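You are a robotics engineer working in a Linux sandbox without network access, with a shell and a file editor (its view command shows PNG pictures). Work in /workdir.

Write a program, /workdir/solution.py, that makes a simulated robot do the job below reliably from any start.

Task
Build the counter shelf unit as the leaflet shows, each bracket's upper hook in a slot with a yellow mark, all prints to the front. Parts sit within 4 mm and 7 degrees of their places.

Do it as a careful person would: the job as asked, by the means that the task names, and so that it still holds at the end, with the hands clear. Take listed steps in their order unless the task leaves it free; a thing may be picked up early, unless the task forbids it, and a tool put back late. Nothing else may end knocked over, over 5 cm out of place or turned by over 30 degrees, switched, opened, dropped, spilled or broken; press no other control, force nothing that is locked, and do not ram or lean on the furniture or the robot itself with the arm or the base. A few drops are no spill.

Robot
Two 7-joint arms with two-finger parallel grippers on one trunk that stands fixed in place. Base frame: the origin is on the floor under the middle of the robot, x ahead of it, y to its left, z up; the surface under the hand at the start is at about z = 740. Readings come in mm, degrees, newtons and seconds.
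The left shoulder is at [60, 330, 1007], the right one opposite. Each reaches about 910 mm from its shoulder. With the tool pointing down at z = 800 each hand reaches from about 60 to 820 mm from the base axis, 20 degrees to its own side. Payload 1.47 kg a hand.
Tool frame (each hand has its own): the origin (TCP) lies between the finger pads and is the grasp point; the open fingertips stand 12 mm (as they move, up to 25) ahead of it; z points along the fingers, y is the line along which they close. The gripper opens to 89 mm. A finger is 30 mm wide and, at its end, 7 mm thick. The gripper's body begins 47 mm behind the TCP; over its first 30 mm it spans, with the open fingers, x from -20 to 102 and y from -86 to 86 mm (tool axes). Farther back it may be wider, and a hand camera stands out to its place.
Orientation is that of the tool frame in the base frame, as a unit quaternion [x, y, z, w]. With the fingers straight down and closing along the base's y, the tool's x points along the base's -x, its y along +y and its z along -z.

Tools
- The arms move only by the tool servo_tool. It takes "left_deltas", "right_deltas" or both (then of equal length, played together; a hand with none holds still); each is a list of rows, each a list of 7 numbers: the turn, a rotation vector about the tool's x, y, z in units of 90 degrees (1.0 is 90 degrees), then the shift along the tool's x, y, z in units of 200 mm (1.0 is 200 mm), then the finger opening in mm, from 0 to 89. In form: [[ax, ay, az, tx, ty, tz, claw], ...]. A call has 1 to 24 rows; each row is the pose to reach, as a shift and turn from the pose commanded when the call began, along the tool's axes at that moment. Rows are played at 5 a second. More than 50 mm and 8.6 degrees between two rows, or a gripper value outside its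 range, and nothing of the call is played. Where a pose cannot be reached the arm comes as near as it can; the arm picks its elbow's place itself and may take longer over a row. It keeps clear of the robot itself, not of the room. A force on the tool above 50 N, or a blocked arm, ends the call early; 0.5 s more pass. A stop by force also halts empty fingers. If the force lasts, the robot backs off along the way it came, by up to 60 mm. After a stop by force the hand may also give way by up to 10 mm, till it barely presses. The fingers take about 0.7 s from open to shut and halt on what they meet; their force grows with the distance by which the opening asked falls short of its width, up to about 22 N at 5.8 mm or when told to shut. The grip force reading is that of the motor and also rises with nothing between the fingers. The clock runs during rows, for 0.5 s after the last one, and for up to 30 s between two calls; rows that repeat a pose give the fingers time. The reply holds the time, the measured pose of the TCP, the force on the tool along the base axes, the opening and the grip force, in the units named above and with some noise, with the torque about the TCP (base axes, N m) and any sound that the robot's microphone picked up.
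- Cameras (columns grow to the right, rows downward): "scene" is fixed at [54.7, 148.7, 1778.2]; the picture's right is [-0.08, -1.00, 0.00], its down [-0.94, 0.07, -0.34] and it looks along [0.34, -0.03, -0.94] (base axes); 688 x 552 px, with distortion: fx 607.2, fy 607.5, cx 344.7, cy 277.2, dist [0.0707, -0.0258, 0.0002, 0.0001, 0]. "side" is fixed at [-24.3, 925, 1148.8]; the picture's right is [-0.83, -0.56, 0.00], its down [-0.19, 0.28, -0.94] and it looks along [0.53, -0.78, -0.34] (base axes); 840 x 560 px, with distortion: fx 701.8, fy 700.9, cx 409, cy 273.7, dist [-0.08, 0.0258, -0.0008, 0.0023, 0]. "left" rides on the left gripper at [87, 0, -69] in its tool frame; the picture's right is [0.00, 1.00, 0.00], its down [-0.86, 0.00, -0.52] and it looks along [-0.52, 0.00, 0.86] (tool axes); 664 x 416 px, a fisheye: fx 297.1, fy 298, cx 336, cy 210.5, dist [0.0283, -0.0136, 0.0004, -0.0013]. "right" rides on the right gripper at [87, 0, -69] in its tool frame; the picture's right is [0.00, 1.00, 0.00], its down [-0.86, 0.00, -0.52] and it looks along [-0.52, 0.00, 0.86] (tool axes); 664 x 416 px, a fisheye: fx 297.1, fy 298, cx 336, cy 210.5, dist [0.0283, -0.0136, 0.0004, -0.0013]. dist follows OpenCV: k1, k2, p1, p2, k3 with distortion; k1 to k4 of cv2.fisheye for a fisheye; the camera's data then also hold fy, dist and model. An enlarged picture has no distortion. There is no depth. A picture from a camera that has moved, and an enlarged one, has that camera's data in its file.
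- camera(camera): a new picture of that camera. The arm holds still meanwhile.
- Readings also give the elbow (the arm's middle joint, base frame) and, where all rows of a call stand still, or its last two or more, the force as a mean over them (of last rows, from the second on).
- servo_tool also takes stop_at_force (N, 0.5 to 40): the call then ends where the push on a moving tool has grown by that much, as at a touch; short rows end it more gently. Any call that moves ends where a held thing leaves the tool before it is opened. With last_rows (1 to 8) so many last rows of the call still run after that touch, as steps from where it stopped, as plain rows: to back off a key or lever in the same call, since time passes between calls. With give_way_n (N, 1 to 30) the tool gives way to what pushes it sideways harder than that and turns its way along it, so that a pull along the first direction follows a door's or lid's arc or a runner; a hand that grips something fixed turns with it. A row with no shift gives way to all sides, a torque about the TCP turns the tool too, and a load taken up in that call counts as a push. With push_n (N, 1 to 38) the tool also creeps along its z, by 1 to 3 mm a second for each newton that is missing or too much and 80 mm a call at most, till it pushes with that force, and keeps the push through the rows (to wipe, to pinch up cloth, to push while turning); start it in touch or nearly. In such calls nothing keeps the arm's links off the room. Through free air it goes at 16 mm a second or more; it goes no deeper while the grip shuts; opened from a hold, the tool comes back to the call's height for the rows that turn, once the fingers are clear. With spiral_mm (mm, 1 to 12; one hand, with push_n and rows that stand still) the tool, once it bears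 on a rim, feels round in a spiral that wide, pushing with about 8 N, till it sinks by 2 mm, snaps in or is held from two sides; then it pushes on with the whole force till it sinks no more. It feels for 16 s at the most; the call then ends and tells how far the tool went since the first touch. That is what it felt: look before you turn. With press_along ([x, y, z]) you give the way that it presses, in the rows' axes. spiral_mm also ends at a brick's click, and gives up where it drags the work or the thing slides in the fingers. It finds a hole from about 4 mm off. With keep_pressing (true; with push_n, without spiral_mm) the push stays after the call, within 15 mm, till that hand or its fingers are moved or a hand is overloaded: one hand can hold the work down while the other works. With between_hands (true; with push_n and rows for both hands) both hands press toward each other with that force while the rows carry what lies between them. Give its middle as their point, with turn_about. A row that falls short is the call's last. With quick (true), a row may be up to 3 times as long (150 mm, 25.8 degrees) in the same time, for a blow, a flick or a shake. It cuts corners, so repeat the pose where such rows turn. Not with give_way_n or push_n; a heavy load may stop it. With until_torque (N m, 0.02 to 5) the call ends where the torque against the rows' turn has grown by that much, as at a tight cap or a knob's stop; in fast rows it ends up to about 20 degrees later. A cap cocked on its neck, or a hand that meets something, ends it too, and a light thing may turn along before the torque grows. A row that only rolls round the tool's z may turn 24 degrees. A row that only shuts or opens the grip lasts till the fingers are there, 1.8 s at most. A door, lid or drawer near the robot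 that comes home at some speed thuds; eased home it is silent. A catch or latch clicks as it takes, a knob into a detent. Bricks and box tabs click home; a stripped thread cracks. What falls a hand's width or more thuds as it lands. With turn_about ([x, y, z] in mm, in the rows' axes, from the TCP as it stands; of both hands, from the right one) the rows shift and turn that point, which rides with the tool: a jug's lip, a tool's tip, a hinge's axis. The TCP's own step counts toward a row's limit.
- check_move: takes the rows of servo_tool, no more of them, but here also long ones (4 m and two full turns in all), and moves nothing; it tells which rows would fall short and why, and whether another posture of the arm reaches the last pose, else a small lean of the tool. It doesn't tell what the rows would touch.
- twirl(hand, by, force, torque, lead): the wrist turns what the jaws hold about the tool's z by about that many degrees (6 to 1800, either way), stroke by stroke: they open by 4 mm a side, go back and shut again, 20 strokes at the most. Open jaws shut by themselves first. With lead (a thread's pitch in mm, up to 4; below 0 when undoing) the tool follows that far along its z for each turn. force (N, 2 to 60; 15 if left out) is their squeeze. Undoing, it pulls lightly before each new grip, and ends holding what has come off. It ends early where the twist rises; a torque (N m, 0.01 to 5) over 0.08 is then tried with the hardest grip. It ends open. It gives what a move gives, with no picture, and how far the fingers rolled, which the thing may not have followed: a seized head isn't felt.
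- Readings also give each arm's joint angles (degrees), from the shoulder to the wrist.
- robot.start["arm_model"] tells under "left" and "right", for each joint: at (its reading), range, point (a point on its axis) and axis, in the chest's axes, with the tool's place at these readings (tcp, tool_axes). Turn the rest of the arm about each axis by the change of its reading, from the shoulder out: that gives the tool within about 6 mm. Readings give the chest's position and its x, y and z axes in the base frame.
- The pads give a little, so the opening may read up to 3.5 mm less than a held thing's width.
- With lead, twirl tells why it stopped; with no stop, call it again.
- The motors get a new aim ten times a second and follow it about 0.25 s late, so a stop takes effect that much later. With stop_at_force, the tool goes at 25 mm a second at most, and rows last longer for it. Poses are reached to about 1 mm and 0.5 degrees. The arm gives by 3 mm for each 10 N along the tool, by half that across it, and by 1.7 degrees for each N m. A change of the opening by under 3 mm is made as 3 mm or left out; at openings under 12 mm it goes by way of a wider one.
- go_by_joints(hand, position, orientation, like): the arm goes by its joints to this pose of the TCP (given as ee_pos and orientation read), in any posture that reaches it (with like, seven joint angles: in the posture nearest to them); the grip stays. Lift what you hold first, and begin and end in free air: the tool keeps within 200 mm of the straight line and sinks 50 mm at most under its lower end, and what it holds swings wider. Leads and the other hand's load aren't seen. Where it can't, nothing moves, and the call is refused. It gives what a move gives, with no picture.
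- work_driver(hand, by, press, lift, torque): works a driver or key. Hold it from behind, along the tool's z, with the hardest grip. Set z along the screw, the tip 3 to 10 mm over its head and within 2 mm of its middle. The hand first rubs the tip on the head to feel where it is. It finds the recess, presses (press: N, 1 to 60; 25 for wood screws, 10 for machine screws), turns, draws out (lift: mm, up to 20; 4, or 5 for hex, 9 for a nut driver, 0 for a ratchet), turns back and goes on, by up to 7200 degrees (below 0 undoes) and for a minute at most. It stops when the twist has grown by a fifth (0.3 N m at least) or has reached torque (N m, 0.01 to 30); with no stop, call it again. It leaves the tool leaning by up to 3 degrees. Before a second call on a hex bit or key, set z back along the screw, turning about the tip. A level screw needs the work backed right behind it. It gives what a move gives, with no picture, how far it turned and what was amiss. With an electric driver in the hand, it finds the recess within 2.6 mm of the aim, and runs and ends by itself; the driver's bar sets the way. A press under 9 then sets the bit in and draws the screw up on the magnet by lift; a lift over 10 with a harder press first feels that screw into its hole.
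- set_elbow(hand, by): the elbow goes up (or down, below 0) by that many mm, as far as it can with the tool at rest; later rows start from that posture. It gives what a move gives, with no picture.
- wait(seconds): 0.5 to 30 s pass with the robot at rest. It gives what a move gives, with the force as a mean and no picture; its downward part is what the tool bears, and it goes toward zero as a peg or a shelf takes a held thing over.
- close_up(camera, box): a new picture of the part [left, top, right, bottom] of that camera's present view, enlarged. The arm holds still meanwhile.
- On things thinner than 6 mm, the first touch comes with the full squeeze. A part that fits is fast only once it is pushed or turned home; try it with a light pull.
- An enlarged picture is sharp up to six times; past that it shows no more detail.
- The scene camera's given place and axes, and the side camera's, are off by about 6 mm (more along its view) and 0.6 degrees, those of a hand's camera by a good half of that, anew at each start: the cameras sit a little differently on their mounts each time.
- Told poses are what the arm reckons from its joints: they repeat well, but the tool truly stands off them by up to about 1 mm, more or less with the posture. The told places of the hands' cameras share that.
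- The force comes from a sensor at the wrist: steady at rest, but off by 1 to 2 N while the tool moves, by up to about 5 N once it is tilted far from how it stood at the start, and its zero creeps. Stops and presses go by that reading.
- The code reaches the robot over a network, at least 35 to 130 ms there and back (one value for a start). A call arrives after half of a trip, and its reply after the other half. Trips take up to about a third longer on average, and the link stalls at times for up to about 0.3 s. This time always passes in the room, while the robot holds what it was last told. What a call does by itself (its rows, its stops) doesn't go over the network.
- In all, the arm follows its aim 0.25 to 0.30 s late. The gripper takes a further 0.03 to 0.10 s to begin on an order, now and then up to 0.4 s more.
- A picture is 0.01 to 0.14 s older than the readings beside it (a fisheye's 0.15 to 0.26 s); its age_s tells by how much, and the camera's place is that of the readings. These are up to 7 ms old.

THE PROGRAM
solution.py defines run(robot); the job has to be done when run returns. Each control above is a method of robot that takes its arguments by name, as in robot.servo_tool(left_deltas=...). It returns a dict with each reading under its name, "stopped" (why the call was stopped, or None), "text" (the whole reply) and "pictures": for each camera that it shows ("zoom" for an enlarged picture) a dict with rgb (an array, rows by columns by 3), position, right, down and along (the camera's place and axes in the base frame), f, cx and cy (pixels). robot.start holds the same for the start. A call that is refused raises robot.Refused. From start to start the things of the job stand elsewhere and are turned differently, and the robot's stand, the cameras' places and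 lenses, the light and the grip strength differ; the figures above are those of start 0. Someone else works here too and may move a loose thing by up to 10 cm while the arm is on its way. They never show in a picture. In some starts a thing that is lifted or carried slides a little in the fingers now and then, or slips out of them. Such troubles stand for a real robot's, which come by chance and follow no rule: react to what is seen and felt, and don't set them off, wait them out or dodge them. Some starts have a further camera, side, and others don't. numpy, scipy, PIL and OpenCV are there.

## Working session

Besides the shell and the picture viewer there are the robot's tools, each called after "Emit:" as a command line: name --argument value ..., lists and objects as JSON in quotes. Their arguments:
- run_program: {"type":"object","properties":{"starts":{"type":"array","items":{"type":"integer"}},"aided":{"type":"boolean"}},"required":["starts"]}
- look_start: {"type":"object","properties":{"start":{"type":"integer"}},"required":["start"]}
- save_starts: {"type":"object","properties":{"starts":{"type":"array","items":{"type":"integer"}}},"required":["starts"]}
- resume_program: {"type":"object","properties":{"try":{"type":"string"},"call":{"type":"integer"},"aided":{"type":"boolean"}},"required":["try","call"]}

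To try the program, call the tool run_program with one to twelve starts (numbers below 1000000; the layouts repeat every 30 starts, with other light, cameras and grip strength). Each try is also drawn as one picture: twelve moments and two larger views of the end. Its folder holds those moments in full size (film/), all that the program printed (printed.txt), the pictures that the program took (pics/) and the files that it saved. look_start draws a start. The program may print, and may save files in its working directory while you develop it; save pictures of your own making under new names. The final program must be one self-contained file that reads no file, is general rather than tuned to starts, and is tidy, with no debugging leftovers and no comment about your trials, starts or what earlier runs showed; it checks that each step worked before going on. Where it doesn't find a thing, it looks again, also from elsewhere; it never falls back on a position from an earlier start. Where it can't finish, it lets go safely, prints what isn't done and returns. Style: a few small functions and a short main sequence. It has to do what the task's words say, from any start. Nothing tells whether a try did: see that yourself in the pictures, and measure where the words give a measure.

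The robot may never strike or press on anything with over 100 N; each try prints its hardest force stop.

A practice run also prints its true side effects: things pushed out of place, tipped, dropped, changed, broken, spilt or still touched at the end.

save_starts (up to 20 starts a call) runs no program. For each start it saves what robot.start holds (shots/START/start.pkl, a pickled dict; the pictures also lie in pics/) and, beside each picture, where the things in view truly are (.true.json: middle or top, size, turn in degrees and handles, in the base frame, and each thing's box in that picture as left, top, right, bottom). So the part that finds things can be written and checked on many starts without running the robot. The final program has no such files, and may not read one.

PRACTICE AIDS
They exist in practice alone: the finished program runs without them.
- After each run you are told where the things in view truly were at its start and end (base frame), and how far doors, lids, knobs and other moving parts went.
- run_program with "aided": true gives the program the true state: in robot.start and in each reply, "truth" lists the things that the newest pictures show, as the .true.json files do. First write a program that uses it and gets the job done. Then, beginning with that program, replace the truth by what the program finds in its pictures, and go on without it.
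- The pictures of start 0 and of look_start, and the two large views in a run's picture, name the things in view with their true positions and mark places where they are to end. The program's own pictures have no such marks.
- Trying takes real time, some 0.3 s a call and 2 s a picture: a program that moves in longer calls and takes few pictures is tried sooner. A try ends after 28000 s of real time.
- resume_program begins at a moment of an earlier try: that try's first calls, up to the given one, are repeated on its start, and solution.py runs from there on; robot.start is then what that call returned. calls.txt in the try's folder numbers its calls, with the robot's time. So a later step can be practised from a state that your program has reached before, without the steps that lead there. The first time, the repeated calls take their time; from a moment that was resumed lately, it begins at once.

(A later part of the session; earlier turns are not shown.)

```bash
cd /workdir && cat src/a_head.py src/b_shapes.py src/c_fit.py
```

```text
"""Build the counter shelf unit of the leaflet.

Every part is found with the hand cameras by fitting its edges, taken, carried along a
checked path, felt into its place and looked at again.  Lengths are in mm, angles in degrees.
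Poses are 4 x 4 matrices; a part's own x runs along it, y to its back and z up.
"""
import functools
import itertools

import cv2
import numpy as np
from numpy.linalg import inv, norm
from scipy.optimize import least_squares
from scipy.spatial.transform import Rotation

TABLE = 740.0
RANDOM = np.random.default_rng(0)


class Trouble(Exception):
    """A step did not work."""


class Lost(Trouble):
    """A thing is not where it was thought to be."""


# ---------------------------------------------------------------- poses

def pose(x=0.0, y=0.0, z=0.0, rx=0.0, ry=0.0, rz=0.0):
    """A shift and a rotation vector as a matrix."""
    matrix = np.eye(4)
    matrix[:3, :3] = cv2.Rodrigues(np.radians([rx, ry, rz]))[0]
    matrix[:3, 3] = x, y, z
    return matrix


def vector(matrix):
    """The six numbers that pose() takes."""
    return np.r_[matrix[:3, 3], Rotation.from_matrix(matrix[:3, :3]).as_rotvec(degrees=True)]


def frame(origin, axes):
    matrix = np.eye(4)
    matrix[:3, :3] = np.transpose(axes)
    matrix[:3, 3] = origin
    return matrix


def apply(matrix, points):
    return np.asarray(points, float) @ matrix[:3, :3].T + matrix[:3, 3]


def unit(v):
    return v / (norm(v, axis=-1, keepdims=True) + 1e-9)


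def heading(v):
    return np.degrees(np.arctan2(v[1], v[0]))


def wrapped(angle):
    return (angle + 180) % 360 - 180


# ---------------------------------------------------------------- shapes

def box(x, y, z):
    """A box from its three ranges; a single number is a range about zero."""
    return np.transpose([(-r, r) if np.isscalar(r) else sorted(r) for r in (x, y, z)]).astype(float)


def loop(*corners):
    return [(a, b) for a, b in zip(corners, corners[1:] + corners[:1])]


def rim(x, y, z):
    """The edges of a level rectangle."""
    (x0, y0, _), (x1, y1, _) = box(x, y, 0)
    return loop((x0, y0, z), (x1, y0, z), (x1, y1, z), (x0, y1, z))


def wires(x, y, z):
    """The twelve edges of a box."""
    low, high = rim(x, y, z[0]), rim(x, y, z[1])
    return low + high + [(a[0], b[0]) for a, b in zip(low, high)]


def about(middle, half):
    return middle - half, middle + half


def plate(outline, half):
    """The edges of an upright plate with an outline in x and z."""
    faces = [loop(*[(x, y, z) for x, z in outline]) for y in (-half, half)]
    return faces[0] + faces[1] + [(a[0], b[0]) for a, b in zip(*faces)]


class Shape:
    """Boxes that hide and obstruct, and edges, cut into short pieces, that show in pictures."""

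    def __init__(self, blocks=(), boxes=(), edges=(), piece=3.0):
        self.boxes = np.array([box(*b) for b in (*blocks, *boxes)])
        pieces = []
        for a, b in [*edges, *(e for block in blocks for e in wires(*block))]:
            stops = np.linspace(a, b, max(1, round(norm(np.subtract(b, a)) / piece)) + 1)
            pieces += zip(stops[:-1], stops[1:])
        self.edges = np.array(pieces)
        self.bounds = np.array([self.boxes[:, 0].min(0), self.boxes[:, 1].max(0)])


class Thing:
    """A part of some kind at some pose; match tells how well the pictures bore that out."""

    def __init__(self, kind, place):
        self.kind, self.shape, self.pose = kind, SHAPES[kind], place
        self.match, self.inspected, self.marks = 0.0, False, np.zeros(len(SLOTS))

    def middle(self):
        return apply(self.pose, self.shape.bounds.mean(0))

    def corners(self):
        return apply(self.pose, list(itertools.product(*self.shape.bounds.T)))


def fingertip(opening):
    return 25.5 - 13 * (opening / 89) ** 2


def finger_boxes(opening):
    """The fingers and the palm in the tool's frame."""
    tip, gap = fingertip(opening), opening / 2
    links = [(15.5, gap, 7.5, (tip - 40, tip)), (8, gap, 14, (tip - 40, tip - 9)), (15, gap, 19, (tip - 50, tip - 39)),
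             (13, 0.6 * gap, 0.4 * gap + 32, (-47, tip - 48)), (7, gap, 59 - 0.38 * gap, (-75, tip - 57))]
    return np.array([box(27, 51, (-77, -46))]
                    + [box(x, (s * y, s * (y + thick)), z) for x, y, thick, z in links for s in SIDES])


BODY = np.array([box(34, 51, (-150, -77)), box((-59, -34), 18, (-119, -79)), box(42, 42, (-290, -150)),
                 box((73, 103), 22, (-80, -65)), box((73, 110), 22, (-99, -77)), box((34, 85), 12, (-125, -90))])
CAMERA = frame((87, 0, -69), [(0, 1, 0), (-0.8555, 0, -0.5178), (-0.5178, 0, 0.8555)])
POST, POST_TOP, FLOOR = 105.0, 232.0, 8.0       # sockets from the middle, an upright's length, a socket's floor
SLOTS = 60.0 + 22.0 * np.arange(8)              # the slots' middles over an upright's foot
SIDES = (-1, 1)
BRACKET = [(-87.5, 0), (-7.5, 0), (-5.3, -2.2), (-5.3, -6), (0, -6), (0, -7), (7, -7), (9, -9), (9, -19.3),
           (3.5, -19.3), (3.5, -13.8), (0, -13.8), (0, -29), (7, -29), (9, -31), (9, -41.3), (3.5, -41.3),
           (3.5, -35.8), (0, -35.8), (0, -41.8), (-12, -41.8), (-87.5, -12)]


def channel(x, y, floor):
    """Boxes and edges of a funnel-mouthed channel with the given outer ranges."""
    (x0, y0, _), (x1, y1, _) = box(x, y, 0)
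    mouth = floor + 15.6
    slot = rim((x0 + 3.4, x1 - 3.4), (y0 + 3.4, y1 - 3.4), mouth - 3)
    walls = [(x, (y0, y0 + 1)), (x, (y1 - 1, y1)), ((x0, x0 + 1), y), ((x1 - 1, x1), y)]
    return [(x, y, (floor, mouth - 3))] + [(*wall, (floor, mouth)) for wall in walls], rim(x, y, mouth) + slot


def base_shape():
    boxes, edges = channel(99.8, about(-104.9, 5.15), 19.2)
    blocks = [(90, 7.7, (3, 43))] + [(about(s * POST, 14.85), 14.85, (3, 43)) for s in SIDES]
    edges += rim(124.6, (-112.5, -17.4), 19) + [e for s in SIDES for e in rim(about(s * POST, 10.2), 10.2, 43)]
    return Shape(blocks, boxes + [(124.6, (-112.5, -17.4), (0, 19)), (125, (-114, 16), (0, 3))], edges)


def upright_shape():
    lips = [((s * 10, s * 17), (t * 2.4, t * 5), (40, POST_TOP)) for s in SIDES for t in SIDES]
    slots = [e for z in SLOTS for e in loop(*[(x, -10, z + h) for x, h in ((-2.5, -8), (2.5, -8), (2.5, 8), (-2.5, 8))])]
    return Shape([(10, 10, (0, POST_TOP)), *lips], edges=rim(7.35, 7.35, POST_TOP) + slots, piece=4.0)


def shelf_shape():
    boxes, edges = [(111.4, 45.8, (0, 14.6))], []
    for x, y in [(99.8, (-45.8, -36))] + [(about(s * 35, 5.05), (-36, 41)) for s in SIDES]:
        boxes, edges = (a + b for a, b in zip((boxes, edges), channel(x, y, 14.5)))
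    edges += [((s * 111.4, -45.8, 0), (s * 111.4, 45.8, 0)) for s in SIDES] + rim(111.4, 45.8, 14.6)
    return Shape([(99.9, (42.9, 45.9), (14.6, 33.8))], boxes, edges)


def header_shape():
    feet = [(about(s * POST, r), r, z) for s in SIDES for r, z in ((10, (12, 17)), (6.5, (0, 12)))]
    return Shape([(120, 2, (17, 72)), *feet])


def leaflet_shape():
    """An A3 sheet that leans back by 30 degrees, with the lines between its pictures."""
    def spot(x, up):
        return x, up * 0.5, up * 0.866

    edges = [(spot(x, 17), spot(x, 273)) for x in (-200, -100, 0, 100, 200)]
    edges += [(spot(-200, up), spot(200, up)) for up in (17, 102, 188, 273)]
    edges += loop(spot(-210, 8), spot(210, 8), spot(210, 305), spot(-210, 305))
    return Shape((), [(210, (up * 0.5 + 1, 155), (0, up * 0.866)) for up in range(20, 310, 15)], edges, 12.0)


SHAPES = {
    "leaflet": leaflet_shape(), "rack": Shape([(2000, 2000, (0, 22))], piece=4000),
    "base": base_shape(), "upright": upright_shape(), "shelf": shelf_shape(), "header": header_shape(),
    "fence": Shape([(94.5, 1.5, (0, 30))]), "panel": Shape([(93.5, 1.5, (0, 97))]), "divider": Shape([(33, 1.5, (0, 40))], piece=2.0),
    "bracket": Shape(edges=plate(BRACKET, 1.5), piece=2.0, boxes=[
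        ((x, -5.3), 1.5, (z, 0)) for x, z in ((-87.5, -12), (-68, -19.5), (-49, -27), (-30, -34.5))]
        + [((-12, 0), 1.5, (-41.8, -6)), ((0, 9), 1.5, (-19.3, -7)), ((0, 9), 1.5, (-41.3, -29))]),
}

# ---------------------------------------------------------------- pictures and edge fitting

class View:
    """A picture of a hand camera.  Blocks are the poses and boxes of whatever the hands put in its way."""

    def __init__(self, picture, hand, tool, blocks):
        self.picture, self.hand, self.tool, self.blocks = picture, hand, tool, blocks

    def rgb(self):
        return cv2.GaussianBlur(self.picture["rgb"].astype(np.float32), (0, 0), 0.7)

    def camera(self, mount=None):
        """The camera's pose, corrected for how it really sits on the hand."""
        return self.tool @ CAMERA @ pose(*(self.hand.mount if mount is None else mount))

    def project(self, points, mount=None):
        return pixels(self.picture, apply(inv(self.camera(mount)), points))

    def sees(self, points, things):
        """Which points lie in the picture, hidden neither by the things nor by the hand."""
        camera = self.camera()
        local = apply(inv(camera), points)
        size = np.array(self.picture["rgb"].shape[1::-1])
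        spots = pixels(self.picture, local)
        seen = (unit(local)[:, 2] > 0.48) & ((spots > 4) & (spots < size - 5)).all(1)
        for place, boxes in [(t.pose, t.shape.boxes) for t in things] + self.blocks:
            back = inv(place)
            seen[seen] = ~crosses(apply(back, camera[:3, 3]), apply(back, points[seen]), boxes)
        return seen

    def sample(self, image, spots):
        spots = spots.astype(np.float32)
        return cv2.remap(image, spots[..., 0], spots[..., 1], cv2.INTER_LINEAR, None, cv2.BORDER_REPLICATE)


def pixels(lens, local):
    """Where points in the camera's own axes lie in its picture."""
    flat = local[..., :2] / np.maximum(local[..., 2:], 1e-3)
    if lens.get("model") == "fisheye":
        radius = norm(flat, axis=-1, keepdims=True) + 1e-9
        angle = np.arctan(radius)
        flat = flat / radius * angle * np.polyval([*lens["dist"][::-1], 1], angle ** 2)
    return flat * [lens["f"], lens.get("fy", lens["f"])] + [lens["cx"], lens["cy"]]


def crosses(eye, points, boxes):
    """Whether the line from the eye to each point passes through one of the boxes."""
    rays = (points - eye + 1e-9)[:, None]
    low, high = (boxes[:, 0] + 0.15 - eye) / rays, (boxes[:, 1] - 0.15 - eye) / rays
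    enter, leave = np.minimum(low, high).max(2), np.maximum(low, high).min(2)
    return ((enter < leave) & (enter < 1) & (leave > 0)).any(1)


class Probe:
    """The edges that a picture shows across the visible edges of a thing's model."""

    def __init__(self, view, thing, others, spread):
        ends = apply(thing.pose, thing.shape.edges)
        seen = view.sees(ends.mean(1), [thing, *others])
        span = np.diff(view.project(ends), axis=1)[:, 0]
        keep = np.flatnonzero(seen & (norm(span, axis=1) > 0.8))
        keep = keep[np.linspace(0, len(keep) - 1, min(len(keep), 500)).astype(int)]
        self.view, self.count, self.points = view, len(keep), thing.shape.edges[keep].mean(1)
        self.normals = unit(span[keep]) @ [[0, 1], [-1, 0]]
        self.spots = view.project(apply(thing.pose, self.points))
        self.slopes = np.stack([self.moved(thing.pose @ pose(*step)) for step in np.eye(6) * 0.1], 1) * 10
        if self.count:
            self.scale = np.median(norm(self.slopes[:, :3], axis=1))
            self.reach = int(np.clip(2.8 * norm(self.slopes * spread, axis=1).max(), 8, 150))
            self.find_edges(span[keep])

    def moved(self, place):
        """How far each model point moves across its edge, in pixels."""
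        return ((self.view.project(apply(place, self.points)) - self.spots) * self.normals).sum(1)

    def find_edges(self, span):
        steps = np.arange(-self.reach - 2, self.reach + 3)[:, None]
        lines = self.spots[:, None] + steps * self.normals[:, None]
        along = unit(span) * np.clip(norm(span, axis=1), 6, 16)[:, None]
        rgb = np.stack([self.view.sample(self.view.rgb, lines + k * along[:, None]) for k in np.linspace(-0.5, 0.5, 5)])
        change = rgb[:, :, 2:] - rgb[:, :, :-2]
        change = (norm(change.mean(0), axis=-1) - 0.5 * norm(change.std(0), axis=-1)).clip(0)
        before, here, after = change[:, :-2], change[:, 1:-1], change[:, 2:]
        contrast = here / (rgb.mean((0, 3))[:, 2:-2] + 30)
        peak = (here > before) & (here >= after) & (contrast > 0.012)
        self.strength = np.where(peak, contrast / (contrast + 0.08), 0).astype(np.float32)
        self.offset = steps[2:-2, 0] + np.where(peak, (after - before) / (2 * (2 * here - before - after) + 1e-9), 0)

    def score(self, steps, slack):
        """For each of many small steps of the thing, how well its edges then lie on the picture's."""
        width = max(0.8, slack * self.scale)
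        near = self.strength.copy()
        for k in range(1, min(int(2.5 * width) + 1, self.reach)):
            faded = self.strength * np.exp(-0.5 * (k / width) ** 2)
            near[:, k:] = np.maximum(near[:, k:], faded[:, :-k])
            near[:, :-k] = np.maximum(near[:, :-k], faded[:, k:])
        near -= 0.7 * cv2.blur(near, (int(10 * width) | 1, 1))
        column = np.clip(np.rint(steps @ self.slopes.T).astype(int) + self.reach, 0, 2 * self.reach)
        return near[np.arange(self.count), column] @ self.share

    def nearest(self, expected, slack):
        """The offset of the edge that best answers each model point, and its weight."""
        width = max(0.9, slack * self.scale)
        merit = self.strength * np.exp(-0.5 * ((self.offset - expected[:, None]) / width) ** 2)
        best = np.arange(self.count), merit.argmax(1)
        return self.offset[best], merit[best]


def weigh(probes, spread):
    """Share out the say among the model points: more to those that few others can stand in for."""
    slopes = np.vstack([p.slopes / p.scale for p in probes]) * spread
    leverage = (slopes @ inv(slopes.T @ slopes + 2 * np.eye(6)) * slopes).sum(1)
    shares = np.minimum(leverage, 0.2) + 2 / len(leverage)
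    for p, share in zip(probes, np.split(shares / shares.sum(), np.cumsum([p.count for p in probes]))):
        p.share = share


def search(probes, prior, spread):
    """The step of the thing, within about the spread of the prior step, that suits the pictures best."""
    slopes = np.vstack([p.slopes * spread / p.scale * np.sqrt(p.share)[:, None] for p in probes])
    _, sway, axes = np.linalg.svd(slopes, full_matrices=False)
    expected = axes @ (prior / spread)
    steps, slack = RANDOM.normal(size=(2000, 6)) + expected, max(0.25 * sway[0], 0.8)
    steps[:100] = 0
    while True:
        merit = sum(p.score(steps @ axes * spread, slack) for p in probes) - 0.004 * ((steps - expected) ** 2).sum(1)
        best = steps[np.argsort(-merit)[:50]]
        if slack < 0.2:
            return best[0] @ axes * spread
        dice = RANDOM.random((1000, 6))
        noise = np.where(dice < 0.08, 1.3, (dice < 0.4) * np.minimum(slack / (sway + 1e-6), 0.5))
        steps = np.vstack([best, np.repeat(best, 20, 0) + RANDOM.normal(size=(1000, 6)) * noise])
        slack *= 0.75


def settle(probes, prior, spread):
    """Least squares on the nearest edges; prior is the step that leads back to the expected state."""
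    step = np.zeros(len(spread))
    for slack in (0.6, 0.5, 0.4, 0.3, 0.3, 0.3):
        matrix, right = np.diag(spread ** -2.0), prior / spread ** 2
        for p in probes:
            offset, weight = p.nearest(p.slopes @ step, slack)
            weight = 0.15 * weight / (0.5 + 0.4 * p.scale) ** 2
            matrix, right = matrix + (p.slopes.T * weight) @ p.slopes, right + p.slopes.T @ (weight * offset)
        step = np.linalg.solve(matrix, right)
    return step


def fit(thing, views, others, spread):
    """A copy of the thing, moved onto its edges in the views, with the share of them that were found."""
    spread = np.maximum(np.array(spread, float), 1e-3)
    found = Thing(thing.kind, thing.pose)
    for method, reach in ((search, spread), (search, spread), (settle, spread.clip(0, 0.5)), (settle, spread.clip(0, 0.5))):
        probes = [p for p in (Probe(view, found, others, reach) for view in views) if p.count >= 6]
        if not probes:
            return found
        weigh(probes, spread)
        step = method(probes, vector(inv(found.pose) @ thing.pose), spread)
        found.pose = found.pose @ pose(*step)
    found.match = float(sum(p.nearest(p.slopes @ step, 0.4)[1] @ p.share for p in probes))
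    return found


def locate(thing, views, others, spread):
    """Fit a thing where it is expected, or much farther off if the views clearly say so."""
    near, far = (fit(thing, views, others, np.multiply(spread, k)) for k in (1, 5))
    return far if far.match > near.match + 0.06 else near


def calibrate(hand, base, views, others):
    """Fit the seat of a hand's camera together with the pose of the base, which lies level on the table."""
    level = pose(*base.pose[:2, 3], TABLE, rz=heading(base.pose[:2, 0]))
    points, state = apply(inv(base.pose), base.corners()), np.zeros(12)
    spread = np.array([10, 10, 1, 0.1, 0.1, 3, 3.5, 3.5, 4, 0.35, 0.35, 0.35])

    def misfit(state):
        corners = apply(level @ pose(*state[:6]), points)
        errors = [(view.project(corners, state[6:]) - spot) / view.picture["f"] / 0.004 for view, spot in zip(views, spots)]
        return np.r_[np.ravel([e / np.sqrt(1 + norm(e) / 2) for e in errors]), state / spread]

    base.pose = level
    for shift, turn, tries in ((12, 1.0, 3), (5, 0.7, 2), (2, 0.4, 1)):
        fits = [[fit(base, [view], others, (shift, shift, 0.4 * shift, 0.4, 0.4, turn)) for _ in range(tries)] for view in views]
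        spots = [view.project(max(found, key=lambda t: t.match).corners()) for view, found in zip(views, fits)]
        state = least_squares(misfit, state).x
        base.pose, hand.mount = level @ pose(*state[:6]), state[6:]
```

```bash
cd /workdir && cat src/d_hand.py src/e_plan.py
```

```text
# ---------------------------------------------------------------- the hands

def tool_pose(position, camera_side, lean=0.0):
    """Fingers down, the camera toward a compass angle; lean swings the fingers toward the camera's side."""
    return pose(*position, rz=camera_side) @ pose(ry=-lean) @ pose(rx=180)


class Turn:
    """The way from one orientation to another: about the vertical, the short way plus whole turns."""

    def __init__(self, start, goal, turns=0):
        *_, z, w = Rotation.from_matrix(goal[:3, :3] @ start[:3, :3].T).as_quat()
        self.start, self.twist = start, wrapped(2 * np.degrees(np.arctan2(z, w))) + 360 * turns
        self.swing = vector(pose(rz=-self.twist) @ goal @ inv(start))[3:]
        self.angle = abs(self.twist) + norm(self.swing)

    def path(self, stops, step):
        """Poses along straight lines between stops, each a position and a share of the turn."""
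        rows = []
        for a, b in zip(stops, stops[1:]):
            count = int(max(norm(b[:3] - a[:3]) / step, abs(b[3] - a[3]) * self.angle / 7.5)) + 1
            rows += list(np.linspace(a, b, count + 1)[1:])
        rows = np.array(rows)
        turned = (Rotation.from_rotvec(rows[:, 3:] * [0, 0, self.twist], degrees=True)
                  * Rotation.from_rotvec(rows[:, 3:] * self.swing, degrees=True))
        path = np.tile(np.eye(4), (len(rows), 1, 1))
        path[:, :3, :3], path[:, :3, 3] = turned.as_matrix() @ self.start[:3, :3], rows[:, :3]
        return path


def glide(start, goal, step=45.0, turns=0):
    return Turn(start, goal, turns).path([np.r_[start[:3, 3], 0], np.r_[goal[:3, 3], 1]], step)


class Hand:
    """One arm with its gripper and camera."""

    def __init__(self, robot, name):
        self.robot, self.name = robot, name
        self.side = 1 if name == "left" else -1
        self.shoulder = np.add(robot.start["chest position"], robot.start["arm_model"][name]["point"][0])
        self.lens = robot.start["pictures"][name]
        self.mount, self.claw, self.load, self.grasp = np.zeros(6), 89.0, None, None
        self.home = tool_pose((400, self.side * 640, 1180), self.side * 40, 5)
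        self.mate, self.shunned = None, []
        self.read(robot.start)

    def read(self, reply):
        reading = {key[len(self.name) + 1:]: value for key, value in reply.items() if key.startswith(self.name)}
        self.pose = frame(reading["ee_pos"], Rotation.from_quat(reading["orientation"]).as_matrix().T)
        self.force, self.opening = np.array(reading["force"]), reading["opening"]
        self.joints, self.elbow, self.stopped = reading["joint angles"], reading["elbow"], reply["stopped"]
        if self.load and (self.opening < self.grasp.width / 2 or "left the tool" in (self.stopped or "")):
            kind, self.load = self.load.kind, None
            raise Lost(f"the {kind} slipped from the fingers")

    def posture(self, path):
        """For each pose, with the elbow up: wrist, elbow, stretch of the arm, bend and spin of the wrist."""
        path = np.reshape(path, (-1, 4, 4))
        along, up = path[:, :3, 2], np.array([0, 0, 1.0])
        heel = path[:, :3, 3] - 247 * along - self.shoulder
        forearm = unit(heel)
        for _ in range(3):
            out = unit(forearm - (forearm * along).sum(1, keepdims=True) * along)
            wrist = heel - 76 * out
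            stretch, ahead = norm(wrist, axis=1, keepdims=True), unit(wrist)
            above = unit(up - ahead[:, 2:] * ahead)
            slope = np.arccos(np.clip((stretch ** 2 + 351 ** 2 - 298 ** 2) / (2 * 351 * stretch), -1, 1))
            forearm = np.cos(slope + 0.22) * ahead - np.sin(slope + 0.22) * above
        elbow = wrist - 351 * (np.cos(slope) * ahead - np.sin(slope) * above)
        bend = np.degrees(np.arccos((forearm * along).sum(1).clip(-1, 1)))
        spin = np.degrees(np.arctan2((out * path[:, :3, 1]).sum(1), (out * path[:, :3, 0]).sum(1)))
        return wrist + self.shoulder, elbow + self.shoulder, stretch[:, 0], bend, spin

    def play(self, path, claw=None, **options):
        """Go through the poses; False if the robot stopped or fell short."""
        self.claw = self.claw if claw is None else claw
        for first in range(0, len(path), 24):
            steps = [vector(inv(self.pose) @ p) for p in path[first:first + 24]]
            rows = [[*(s[3:] / 90), *(s[:3] / 200), self.claw] for s in steps]
            self.read(self.robot.servo_tool(**{self.name + "_deltas": rows}, **options))
            short = vector(inv(self.pose) @ path[first:first + 24][-1])
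            if self.stopped or norm(short[:3]) > 4 or norm(short[3:]) > 1:
                return False
        return True

    def move(self, goal, step=45.0, **options):
        return self.play(glide(self.pose, goal, step), **options)

    def shift(self, by, step=45.0, **options):
        return self.move(pose(*by) @ self.pose, step, **options)

    def close_in(self, goal, point=(0, 0, 0), tolerance=0.3):
        """Correct the pose until a point in the tool's frame is where the goal puts it."""
        for attempt in range(7):
            off = apply(goal, point) - apply(self.pose, point)
            if attempt < 2 and norm(vector(inv(goal) @ self.pose)[3:]) > 0.4:
                self.move(goal)
            elif norm(off) > tolerance:
                self.shift(off)
            else:
                break
        if norm(apply(goal, point) - apply(self.pose, point)) > 3:
            raise Trouble("the arm cannot get there")

    def held(self):
        """What the hand holds, in the base frame."""
        return [Thing(self.load.kind, self.pose @ self.load.pose)] if self.load else []

    def grip(self, claw):
        self.play([self.pose] * 2, claw)

    def raise_elbow(self):
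        _, elbow, _, _, spin = self.posture(self.pose)
        if elbow[0, 2] - self.elbow[2] > 35 and abs(spin[0]) < 155:
            self.read(self.robot.set_elbow(hand=self.name, by=float(elbow[0, 2] - self.elbow[2])))

    def rest(self):
        self.read(self.robot.wait(seconds=0.5))

    def look(self, at=None):
        """A picture at rest: the whole view, or a close-up that takes in the given points."""
        self.rest()
        if at is None:
            picture = self.robot.camera(camera=self.name)["pictures"][self.name]
        else:
            size = np.array(self.lens["rgb"].shape[1::-1])
            spots = pixels(self.lens, apply(inv(self.pose @ CAMERA @ pose(*self.mount)), at))
            low, high = np.clip(spots.min(0) - 6, 0, size), np.clip(spots.max(0) + 6, 0, size)
            half = np.minimum(max(50, (high - low).max() / 2), size / 2)
            middle = np.clip((low + high) / 2, half, size - half)
            frame_box = [int(v) for v in (*(middle - half), *(middle + half))]
            picture = self.robot.close_up(camera=self.name, box=frame_box)["pictures"]["zoom"]
        return self.view(self.pose, picture)

    def view(self, tool, picture=None):
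        """The view from a pose, past the hand's own fingers and load and past the other hand."""
        blocks = [(tool, finger_boxes(self.opening))] + ([(tool @ self.load.pose, self.load.shape.boxes)] if self.load else [])
        blocks.append((self.mate.pose, np.vstack([BODY, finger_boxes(self.mate.opening)])))
        return View(picture or self.lens, self, tool, blocks)


# ---------------------------------------------------------------- keeping clear

def skin(boxes, spacing=9.0):
    """Points all over the faces of the boxes."""
    points = []
    for low, high in boxes:
        axes = [np.linspace(a, b, int((b - a) / spacing) + 2) for a, b in zip(low, high)]
        grid = np.stack(np.meshgrid(*axes), -1).reshape(-1, 3)
        points.append(grid[((grid == low) | (grid == high)).any(1)])
    return np.vstack(points)


LIMB = skin([box(42, 42, 42)], 14)


class Relief:
    """How high the things stand over each spot of the table, widened by a few margins."""

    MARGINS, CELL, CORNER = (3, 10, 24), 2.0, np.array([-100.0, -900.0])

    def __init__(self, things, area):
        """Outside the area, where nothing is known, things are taken to stand tall."""
        blocks = [apply(t.pose, list(itertools.product(*block.T))) for t in things for block in t.shape.boxes]
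        heights, known = np.full((900, 650), TABLE, np.float32), np.zeros((900, 650), np.uint8)
        for corners in sorted(blocks, key=lambda c: c[:, 2].max()):
            cv2.fillConvexPoly(heights, self.outline(corners), float(corners[:, 2].max()))
        cv2.fillConvexPoly(known, self.outline(area), 1)
        heights = np.maximum(heights, np.where(cv2.dilate(known, np.ones((61, 61))), TABLE, TABLE + 170).astype(np.float32))
        discs = [cv2.getStructuringElement(cv2.MORPH_ELLIPSE, (m | 1, m | 1)) for m in self.MARGINS]
        self.layers = np.stack([cv2.dilate(heights, disc) + m for disc, m in zip(discs, self.MARGINS)])

    def outline(self, points):
        return cv2.convexHull(np.rint((points[:, :2] - self.CORNER) / self.CELL).astype(np.int32))

    def crowding(self, points):
        """For each row of points, how many of the margins it breaks."""
        x, y = np.moveaxis(np.rint((points[..., :2] - self.CORNER) / self.CELL).astype(int), -1, 0)
        return (self.layers[:, y.clip(0, 899), x.clip(0, 649)] > points[..., 2]).any(-1).sum(0)


@functools.cache
def bare_hand(claw, spared):
    fingers = skin(finger_boxes(claw), 7)
    return np.vstack([skin(BODY), fingers[fingers[:, 2] < fingertip(claw) - spared]])


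def hand_points(claw, load=None, tips=True):
    """The skin of a hand, with what it holds (a thing in the tool's frame)."""
    points = bare_hand(claw, 4 if tips else 45)
    return points if load is None else np.vstack([points, apply(load.pose, skin(load.shape.boxes))])


def strain(hand, path):
    """How awkward the poses are for the arm: 0 easy, 1 just possible."""
    wrist, _, stretch, bend, _ = hand.posture(path)
    path = np.reshape(path, (-1, 4, 4))
    links = np.stack([wrist, *(path[:, :3, 3] - back * path[:, :3, 2] for back in (80, 247))])
    gap = norm(links[..., :2] - hand.shoulder[:2] * [1, -1], axis=-1).min(0)
    return np.max([(stretch - 560) / 78, (215 - stretch) / 50, (45 - bend) / 25, (bend - 130) / 25, (260 - gap) / 60, 0 * gap], 0)


def skeleton(hand, path):
    """For each pose, points along the arm from the shoulder to the fingers."""
    path = np.reshape(path, (-1, 4, 4))
    wrist, elbow = hand.posture(path)[:2]
    joints = np.stack([0 * wrist + hand.shoulder, elbow, wrist, path[:, :3, 3] - 247 * path[:, :3, 2], path[:, :3, 3]], 1)
    return np.concatenate([joints[:, 1:] + share * (joints[:, :-1] - joints[:, 1:]) for share in (0, 0.25, 0.5, 0.75)], 1)


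def arm_gap(hand, path, mate_path):
    """For each pose, how near the arm comes to the other arm at any of that one's poses."""
    return norm(skeleton(hand, path)[:, :, None] - skeleton(hand.mate, mate_path).reshape(-1, 3), axis=-1).min((1, 2))


def crowding(hand, path, points, relief):
    """How many margins the hand and the forearm break at each pose."""
    path = np.reshape(path, (-1, 4, 4))
    wrist, elbow = hand.posture(path)[:2]
    limb = np.concatenate([(wrist + k * (elbow - wrist))[:, None] + LIMB for k in (0, 0.2, 0.4)], 1)
    body = points @ path[:, :3, :3].transpose(0, 2, 1) + path[:, None, :3, 3]
    return relief.crowding(np.concatenate([body, limb], 1))


def winding(hand, path):
    """The wrist's spin along a path that starts where the hand is."""
    spin = np.unwrap(hand.posture([hand.pose, *path])[4], period=360)
    return spin + 360 * np.round((hand.side * hand.joints[6] - spin[0]) / 360)


def route(hand, goal, points, relief):
    """A short path to the goal that the arm can follow and that keeps clear of all things."""
    ends = np.r_[hand.pose[:3, 3], 0], np.r_[goal[:3, 3], 1]
    turn = min((Turn(hand.pose, goal, k) for k in (0, -1, 1)),
               key=lambda t: max(abs(winding(hand, t.path(ends, 45))[-1]), 185))
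    limit = max(1.0, *strain(hand, [hand.pose, goal])) + 0.03
    berth = min(220, *arm_gap(hand, [hand.pose, goal], hand.mate.pose)) - 5

    def cost(stops):
        path = turn.path([ends[0], *stops, ends[1]], 22)
        spin = np.abs(winding(hand, path))
        awkward = (strain(hand, path) - limit).clip(0).sum() + (spin - max(185, spin[0], spin[-1])).clip(0).sum() / 20
        awkward += (berth - arm_gap(hand, path, hand.mate.pose)).clip(0).sum() / 50
        broken = crowding(hand, path, points, relief)
        broken[0] = min(broken[0], 2)
        return 22 * len(path) + np.array([0, 40, 400, 1e4])[broken].sum() + (1e4 + 1e3 * awkward) * (awkward > 0)

    top = max(ends[0][2], ends[1][2])
    tries = [np.array([[*ends[0][:2], top + up, 0], [*ends[1][:2], top + up, 1]]) for up in (0, 40, 90, 160, 240)]
    tries = [np.linspace(*ends, 4)[1:3]] + tries
    ranked = sorted(((cost(stops), k) for k, stops in enumerate(tries)))
    for attempt in range(400):
        best = tries[ranked[0][1]]
        if ranked[0][0] < 22 * len(turn.path([ends[0], *best, ends[1]], 22)) + 100 + 5 * attempt:
            break
        stops = tries[ranked[RANDOM.integers(min(4, len(ranked)))][1]]
        stops = stops + RANDOM.normal(size=(2, 4)) * [1, 1, 0.6, 0.004] * RANDOM.choice([15, 50, 120])
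        tries.append(stops.clip([180, -620, TABLE, 0], [900, 640, 1300, 1]))
        ranked = sorted(ranked + [(cost(tries[-1]), len(tries) - 1)])
    if ranked[0][0] >= 1e4:
        raise Trouble("no free path")
    return turn.path([ends[0], *tries[ranked[0][1]], ends[1]], 45)
```

```bash
cd /workdir && cat src/f_find.py src/g_bench.py
```

```text
# ---------------------------------------------------------------- finding parts on the table

COUNTS = {"base": 1, "shelf": 2, "panel": 2, "fence": 3, "divider": 4, "bracket": 4, "header": 1, "upright": 2}
TINTS = {"base": (-1.5, 0, 1), "upright": (-1.5, 0, 0.7), "shelf": (-6, 0, 6.3), "header": (-2, 3, -1),
         "fence": (-1, 3, -2), "panel": (-1, 0, 2), "divider": (-2, 0, 2), "bracket": (1.5, -2.5, 1)}

# How parts rest: length and width of a level section, its heights over the table, the part's pose under its middle
STANCES = {
    "base": [(240, 18, [41], pose())],
    "upright": [(21, 21, [15, 44, 70, 100, 150, 200], pose())],
    "shelf": [(223, 92, [15], pose())],
    "fence": [(190, 3, [33], pose(z=6))],
    "panel": [(187, 3, [100], pose(z=6))],
    "divider": [(66, 3, [41], pose(z=4))],
    "bracket": [(82, 3, [44], pose(46.4, 0, 46))],
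    "header": [(240, 4, [70], pose(z=4)), (240, 55, [15], pose(0, 44, 12, rx=90)), (240, 55, [15], pose(0, -44, 12, rx=-90))],
}


class Atlas:
    """Survey pictures thrown onto level planes, where whatever has that height coincides in all of them."""

    CELL, HALF, MIDDLE = 3.0, 210, (530, 90)

    def __init__(self, views):
        self.views, self.planes = views, {}

    def plane(self, height):
        """For each view, the plane's log colours less the table's, and their weight: near and light counts most."""
        if height not in self.planes:
            steps = np.arange(-self.HALF, self.HALF) * self.CELL
            x, y = np.meshgrid(steps + self.MIDDLE[0], steps + self.MIDDLE[1])
            points = np.dstack([x, y, np.full_like(x, TABLE + height)])
            self.planes[height] = []
            for view in self.views:
                seen = view.sees(points[::4, ::4].reshape(-1, 3), []).reshape(self.HALF // 2, -1)
                seen = cv2.resize(cv2.erode(seen.astype(np.float32), None), x.shape)
                far = np.float32(norm(points - view.camera()[:3, 3], axis=-1))
                colours = np.float32(np.log(view.sample(view.rgb, view.project(points)) + 0.1 * np.median(view.rgb) + 2))
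                colours -= np.median(colours[(seen > 0.9) & (x > 220) & (x < 850) & (y > -450) & (y < 520)], 0)
                light = cv2.blur(np.float32(colours[..., 0] > -0.5), (31, 31))
                self.planes[height].append((colours, seen * (0.1 + light) ** 3 * (500 / far) ** 4))
        return self.planes[height]

    def tint(self, kind, height):
        """How much more of a part's colour each spot has than the table, up to 1."""
        total, weights = 0, 0.2
        for colours, weight in self.plane(height):
            total, weights = total + weight * np.tanh(colours @ np.float32(TINTS[kind])).clip(-0.1), weights + weight
        return total / weights

    def guesses(self, kind, length, width, heights, count):
        """The frames on the table in which a rectangle of a part's colour stands out most, with scores."""
        tint = np.mean([self.tint(kind, height) for height in heights], 0)
        found = []
        for yaw in np.arange(0, 180, max(2, 500 // length)):
            turn = cv2.getRotationMatrix2D((self.HALF, self.HALF), float(yaw), 1)
            score = standing_out(cv2.warpAffine(tint, turn, tint.shape), round(length / self.CELL), round(width / self.CELL))
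            for row, column in np.argwhere((score == cv2.dilate(score, np.ones((7, 7)))) & (score > 0.06)):
                place = pose(*self.MIDDLE, TABLE, rz=yaw)
                place[:3, 3] = apply(place, [(column - self.HALF) * self.CELL, (row - self.HALF) * self.CELL, 0])
                if 205 < place[0, 3] < 900 and -420 < place[1, 3] < 620:
                    found.append((score[row, column], place))
        best = []
        for score, place in sorted(found, key=lambda f: -f[0]):
            if len(best) < count and all(np.any(np.abs(apply(inv(b), place[:3, 3])[:2]) > (length / 2 + 8, width / 2 + 12))
                                         for _, b in best):
                best.append((score, place))
        return best


def standing_out(image, length, width):
    """By how much a rectangle about each pixel exceeds its four borders."""
    third = cv2.blur(image, (length // 3 | 1, width | 1))
    thirds = [np.roll(third, k * (length // 3), 1) for k in (-1, 0, 1)]
    side, end = cv2.blur(image, (length | 1, 3)), cv2.blur(image, (3, width | 1))
    borders = [np.roll(side, s * (width // 2 + 3), 0) for s in SIDES] + [np.roll(end, s * (length // 2 + 3), 1) for s in SIDES]
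    worst = np.sort(borders, 0)[-2 if width > 6 else -1]
    return (np.mean(thirds, 0) + np.min(thirds, 0) - np.mean(borders, 0) - worst) / 2


RACK = Thing("rack", pose(z=TABLE))


def hiders(thing, things):
    """What may hide a thing that rests on the table: the others, and the rack of a standing plate."""
    racked = thing.kind in ("fence", "panel", "divider", "bracket") and thing.pose[2, 2] > 0.9
    return [t for t in things if t is not thing and norm(t.middle() - thing.middle()) > 12] + ([RACK] if racked else [])


def resting_spread(thing, shift, turn):
    """How far off a resting thing may be, in its own axes."""
    upward = np.abs(thing.pose[2, :3]) > 0.8
    rise, lean = {"header": (5, 3), "panel": (0.7, (2.5, 0.3, 1)), "fence": (0.7, (1.5, 0.3, 1)),
                  "divider": (0.7, (1.5, 0.4, 1)), "bracket": (0.7, (1.5, 0.7, 1))}.get(thing.kind, (0.7, 0.3))
    return np.r_[np.where(upward, rise, shift), np.where(upward, turn, lean)]


def nearest_views(views, thing, count):
    points = apply(thing.pose, skin([thing.shape.bounds], 40))
    return sorted(views, key=lambda v: -v.sees(points, []).mean() ** 2 / norm(v.camera()[:3, 3] - thing.middle()))[:count]


def find_all(atlas, kind, count, known):
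    """The best few things of a kind that lie clear of those already known."""
    found = []
    for length, width, heights, stance in STANCES[kind]:
        for score, place in atlas.guesses(kind, length, width, heights, count + 3):
            turns = {"upright": range(0, 360, 45), "base": (0, 180), "shelf": (0, 180), "bracket": (0, 180)}.get(kind, (0,))
            if kind == "header" and width > 50:
                turns = 0, 180
            for turn in turns:
                guess = Thing(kind, place @ pose(rz=turn) @ stance)
                spread = resting_spread(guess, 4, 12 if kind == "upright" else 2)
                thing = fit(guess, nearest_views(atlas.views, guess, 5), hiders(guess, known), spread)
                found.append((thing.match + 0.5 * score, thing))
    chosen = []
    for merit, thing in sorted(found, key=lambda f: -f[0]):
        if merit > 0.48 and not any(overlap(thing, other) for other in known + chosen):
            chosen.append(thing)
    return chosen[:count]


def overlap(a, b):
    """Whether the middle of either thing lies within the other."""
    return any(np.all(np.abs(apply(inv(t.pose), u.middle()) - t.shape.bounds.mean(0)) < np.diff(t.shape.bounds, axis=0) / 2 + 8)
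               for t, u in ((a, b), (b, a)))


def find_leaflet(views, base, known):
    seeds = [pose(base.middle()[0] + x, base.middle()[1] + y, TABLE, rz=-90) for x in (130, 180, 230) for y in (-70, 0, 70)]
    views = sorted(views, key=lambda v: norm(v.camera()[:3, 3] - seeds[4][:3, 3]))[:3]
    return max((fit(Thing("leaflet", seed), views, known, (25, 20, 1, 0.3, 0.3, 3)) for seed in seeds), key=lambda t: t.match)


# The face that carries a print or marks: its points along the part, across it, and half the part's thickness
FACES = {"fence": (np.arange(-92, 92, 0.7), np.arange(18, 28.5, 0.7), 1.5),
         "header": (np.arange(-110, 110, 0.7), np.arange(25, 65, 0.7), 2.0),
         "upright": (np.arange(50, 225, 0.7), np.arange(-8, 8.1, 0.7), 10.0)}


def face_colours(thing, side, view, others):
    """The log colours of a thing's front (-1) or back (1) in a picture, and which of them show."""
    along, across, half = FACES[thing.kind]
    x, z = np.meshgrid(along, across)[::-1 if thing.kind == "upright" else 1]
    points = apply(thing.pose, np.dstack([x, np.full_like(x, side * half), z]))
    seen = view.sees(points.reshape(-1, 3), [thing, *others]).reshape(x.shape)
    facing = side * unit(view.camera()[:3, 3] - thing.middle()) @ thing.pose[:3, 1]
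    colours = cv2.GaussianBlur(view.sample(view.rgb, view.project(points)), (0, 0), 1.3)
    return np.log(colours + 0.05 * np.median(view.rgb) + 2), seen & (facing > 0.2)


def pattern(thing, side, views, others):
    """How strongly a face is patterned; None if no picture shows it."""
    strengths = []
    for view in views:
        colours, seen = face_colours(thing, side, view, others)
        if seen.mean() > 0.4:
            strengths.append(np.percentile(norm(colours - cv2.blur(colours, (35, 1)), axis=-1)[seen], 90))
    return np.mean(strengths) if strengths else None


def facing_front(thing, views, others):
    """Above zero if the pictures show the print or the marks on the thing's front, below if on its back."""
    if thing.kind not in FACES:
        return 0
    strengths = [(side, pattern(thing, side, views, others)) for side in SIDES]
    return sum(-side * np.clip(strength - 0.26, -0.15, 0.15) for side, strength in strengths if strength is not None)


def yellowness(post, view, others):
    """How yellow the front of an upright shows round each slot."""
    colours, seen = face_colours(post, -1, view, others)
    yellow = colours @ [0.5, 0.5, -1]
    yellow = (yellow - np.median(yellow)) * seen
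    return np.array([np.percentile(yellow[:, np.abs(FACES["upright"][0] - z) < 9], 85) for z in SLOTS])

# ---------------------------------------------------------------- the bench

SURVEY = {"right": [(380, -300, 0), (610, -280, 0), (600, -30, 0), (380, -50, 0), (170, -170, 60)],
          "left": [(380, 460, 0), (610, 430, 0), (610, 170, 0), (380, 200, 0), (170, 130, -60)]}
NEAR_EDGE = np.array([(0, -400, 0), (0, 400, 0)])
GAZES = np.array([pose(rz=side) @ pose(rx=roll) @ tool_pose((0, 0, 0), 0, lean)
                  for side in range(0, 360, 20) for lean in range(-40, 71, 10) for roll in (-30, -15, 0, 15, 30)])


class Bench:
    """The hands, and what is known of the things before them."""

    def __init__(self, robot):
        self.hands = [Hand(robot, "left"), Hand(robot, "right")]
        self.hands[0].mate, self.hands[1].mate = self.hands[::-1]
        self.loose, self.built, self.fixed = [], [], []
        self.area = apply(pose(550, 100), [(x, y, 0) for x in (-400, 400) for y in (-700, 700)])

    def things(self):
        return self.loose + self.built + self.fixed

    def holder(self):
        return next((hand for hand in self.hands if hand.load), None)

    def relief(self, *without):
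        return Relief([t for t in self.things() if t not in without], self.area)

    def travel(self, hand, goal):
        """Bring a hand through free air to a pose, or as near as it gets."""
        for _ in range(2):
            arrived = hand.play(route(hand, goal, hand_points(hand.claw, hand.load), self.relief()))
            if hand.stopped:
                raise Trouble("the hand was stopped on its way")
            hand.raise_elbow()
            if arrived:
                break

    def park(self, hand):
        if norm(hand.pose[:3, 3] - hand.home[:3, 3]) > 10:
            self.travel(hand, hand.home)

    def go(self, hand, goal):
        """Travel, with the other hand out of the way."""
        self.park(hand.mate)
        self.travel(hand, goal)

    def overview(self, shift=0.0):
        """Pictures of the whole table from above."""
        views = []
        for hand in self.hands[::-1]:
            for x, y, side in SURVEY[hand.name] if not hand.load else ():
                self.go(hand, tool_pose((x - abs(shift), y + shift, 1160), side, 25))
                views.append(hand.look())
        return views

    def gaze(self, hand, target, azimuth, slope, side=None, mate_path=None):
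        """An easy pose whose camera sees a point from about the given direction, or None."""
        relief, points = self.relief(), hand_points(hand.claw, hand.load)
        for steeper, distance in sorted(itertools.product((0, 10, 20, 30), (280, 340, 410, 480)), key=lambda c: 8 * c[0] + c[1]):
            back = (pose(rz=azimuth) @ pose(ry=-min(slope + steeper, 88)))[:3, 0]
            sight = -back @ GAZES[:, :3, :3] @ CAMERA[:3, :3]
            framed = (np.abs(sight[:, 0]) < 0.45) & (sight[:, 1] > -0.4) & (sight[:, 1] < 0.03) & (sight[:, 2] > 0)
            poses, sight = GAZES[framed], sight[framed]
            poses[:, :3, 3] = target + distance * back - poses[:, :3, :3] @ CAMERA[:3, 3]
            turn, effort = poses[:, :3, 0] @ (hand.pose if side is None else pose(rz=side))[:3, 0], strain(hand, poses)
            cost = 2 * effort + (3 if side is not None else 0.5) * (1 - turn) + poses[:, 2, 2] - 6 * sight[:, 2]
            good = (effort < 0.8) & (np.abs(hand.posture(poses)[4]) < 160)
            good &= arm_gap(hand, poses, hand.mate.home if mate_path is None else mate_path) > 240
            best = poses[good][np.argsort(cost[good])[:25]]
            best = best[crowding(hand, best, points, relief) == 0] if len(best) else best
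            if len(best):
                return best[0]
        return None

    def close_ups(self, hand, thing, azimuths, slope=50):
        views = []
        for azimuth in azimuths:
            goal = self.gaze(hand, thing.middle(), azimuth, slope)
            if goal is not None:
                self.go(hand, goal)
                views.append(hand.look(thing.corners()))
        return views

    def peer(self, hand, thing, focus):
        """Close-ups of a thing near some points, from either side of where the hand is, without turning it."""
        start, relief, points = hand.pose, self.relief(), hand_points(hand.claw, hand.load)
        axes = pose(rz=heading(start[:3, 1]) + 90)[:3, :3]
        edges = apply(thing.pose, thing.shape.edges.mean(1))
        edges = edges[np.all((edges > focus.min(0) - 1) & (edges < focus.max(0) + 1), 1)][::3]

        def merit(tool):
            view = hand.view(tool)
            seen = view.sees(edges, [thing, *hiders(thing, self.things())]).mean()
            return seen / norm(view.camera()[:3, 3] - focus.mean(0)) / (1 + norm(tool[:3, 3] - start[:3, 3]) / 300)

        views = []
        for side in SIDES:
            shifts = itertools.product((-130, -65, 0, 65), (45 * side, 80 * side), (0, 40, 90))
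            poses = np.array([pose(*axes @ shift) @ start for shift in shifts])
            poses = poses[(strain(hand, poses) < 1) & (crowding(hand, poses, points, relief) <= 1)]
            if len(poses):
                self.travel(hand, max(poses, key=merit))
                views.append(hand.look(focus))
        self.travel(hand, start)
        return views

    def post_watcher(self, hand, path):
        """Bring the other hand to where it sees, from the side of one finger, what a hand holds along a path."""
        watcher, loads = hand.mate, [Thing(hand.load.kind, tool @ hand.load.pose) for tool in path]
        target = np.mean([load.middle() for load in loads], 0)

        def merit(tool):
            view = watcher.view(tool)
            seen = [view.sees(apply(load.pose, load.shape.edges[::5, 0]), [load, *self.things()]).mean() for load in loads]
            ray = view.camera()[:3, 3] - target
            return np.mean(seen) * (0.3 + abs(unit(ray) @ hand.pose[:3, 1])) / np.sqrt(norm(ray))

        azimuths = heading(hand.pose[:3, 1]) + np.array([-65, -45, -22, 0, 22, 45, 65])
        poses = [self.gaze(watcher, target, azimuth, 30, mate_path=path) for azimuth in (*azimuths, *azimuths + 180)]
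        poses = [tool for tool in poses if tool is not None]
        if poses:
            self.travel(watcher, max(poses, key=merit))

    def nearest_hand(self, thing):
        """The left hand, unless the thing is well over on the right."""
        return min(self.hands, key=lambda h: norm(thing.middle() - h.shoulder) - 60 * h.side)


def find_base(bench, atlas):
    """Find the base, and with it whatever has been built on it."""
    if bench.built:
        base = bench.built[0]
        found = fit(base, nearest_views(atlas.views, base, 5), bench.built[1:], resting_spread(base, 4, 2))
        if found.match > FOUND and norm(found.middle() - base.middle()) < 4:
            return
    for found in find_all(atlas, "base", 1, []):
        bench.built = bench.built or [found]
        move = found.pose @ inv(bench.built[0].pose)
        for thing in bench.built:
            thing.pose = move @ thing.pose
    if not bench.built:
        raise Lost("the base is not to be seen")


def count_parts(bench, views):
    """Find the parts that are neither built in nor held."""
    atlas, found = Atlas(views), []
    find_base(bench, atlas)
    for kind, count in COUNTS.items():
        count -= sum(t.kind == kind for t in bench.built + [hand.load for hand in bench.hands if hand.load])
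        found += find_all(atlas, kind, count, bench.built + found) if count else []
    bench.loose = found
    if len(bench.built) == 1:
        bench.fixed = [find_leaflet(views, bench.built[0], bench.built + found)]
    bench.area = np.vstack([t.corners() for t in bench.built + found] + [bench.area if len(bench.built) > 1 else NEAR_EDGE])


def seat_camera(bench, hand, views):
    """Learn how a camera sits on its hand by looking at the base from all round."""
    base = Thing("base", bench.built[0].pose)
    views = [view for view in views if view.hand is hand and view.sees(base.corners(), []).all()]
    away = heading(base.middle() - hand.shoulder)
    for spin, azimuth in ((-130, -150), (-45, -100), (45, 100), (130, 150)):
        goal = bench.gaze(hand, base.middle(), away + azimuth, 65, away + spin)
        if goal is not None:
            bench.go(hand, goal)
            views.append(hand.look(base.corners()))
    calibrate(hand, base, views, bench.loose)
    bench.built[0].pose = base.pose


def take_stock(bench):
    """Find the base, the leaflet and every part."""
    for hand in bench.hands:
        hand.shift((0, 0, 1130 - hand.pose[2, 3]))
    views = bench.overview()
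    count_parts(bench, views)
    for hand in bench.hands:
        seat_camera(bench, hand, views)
    count_parts(bench, views)
```

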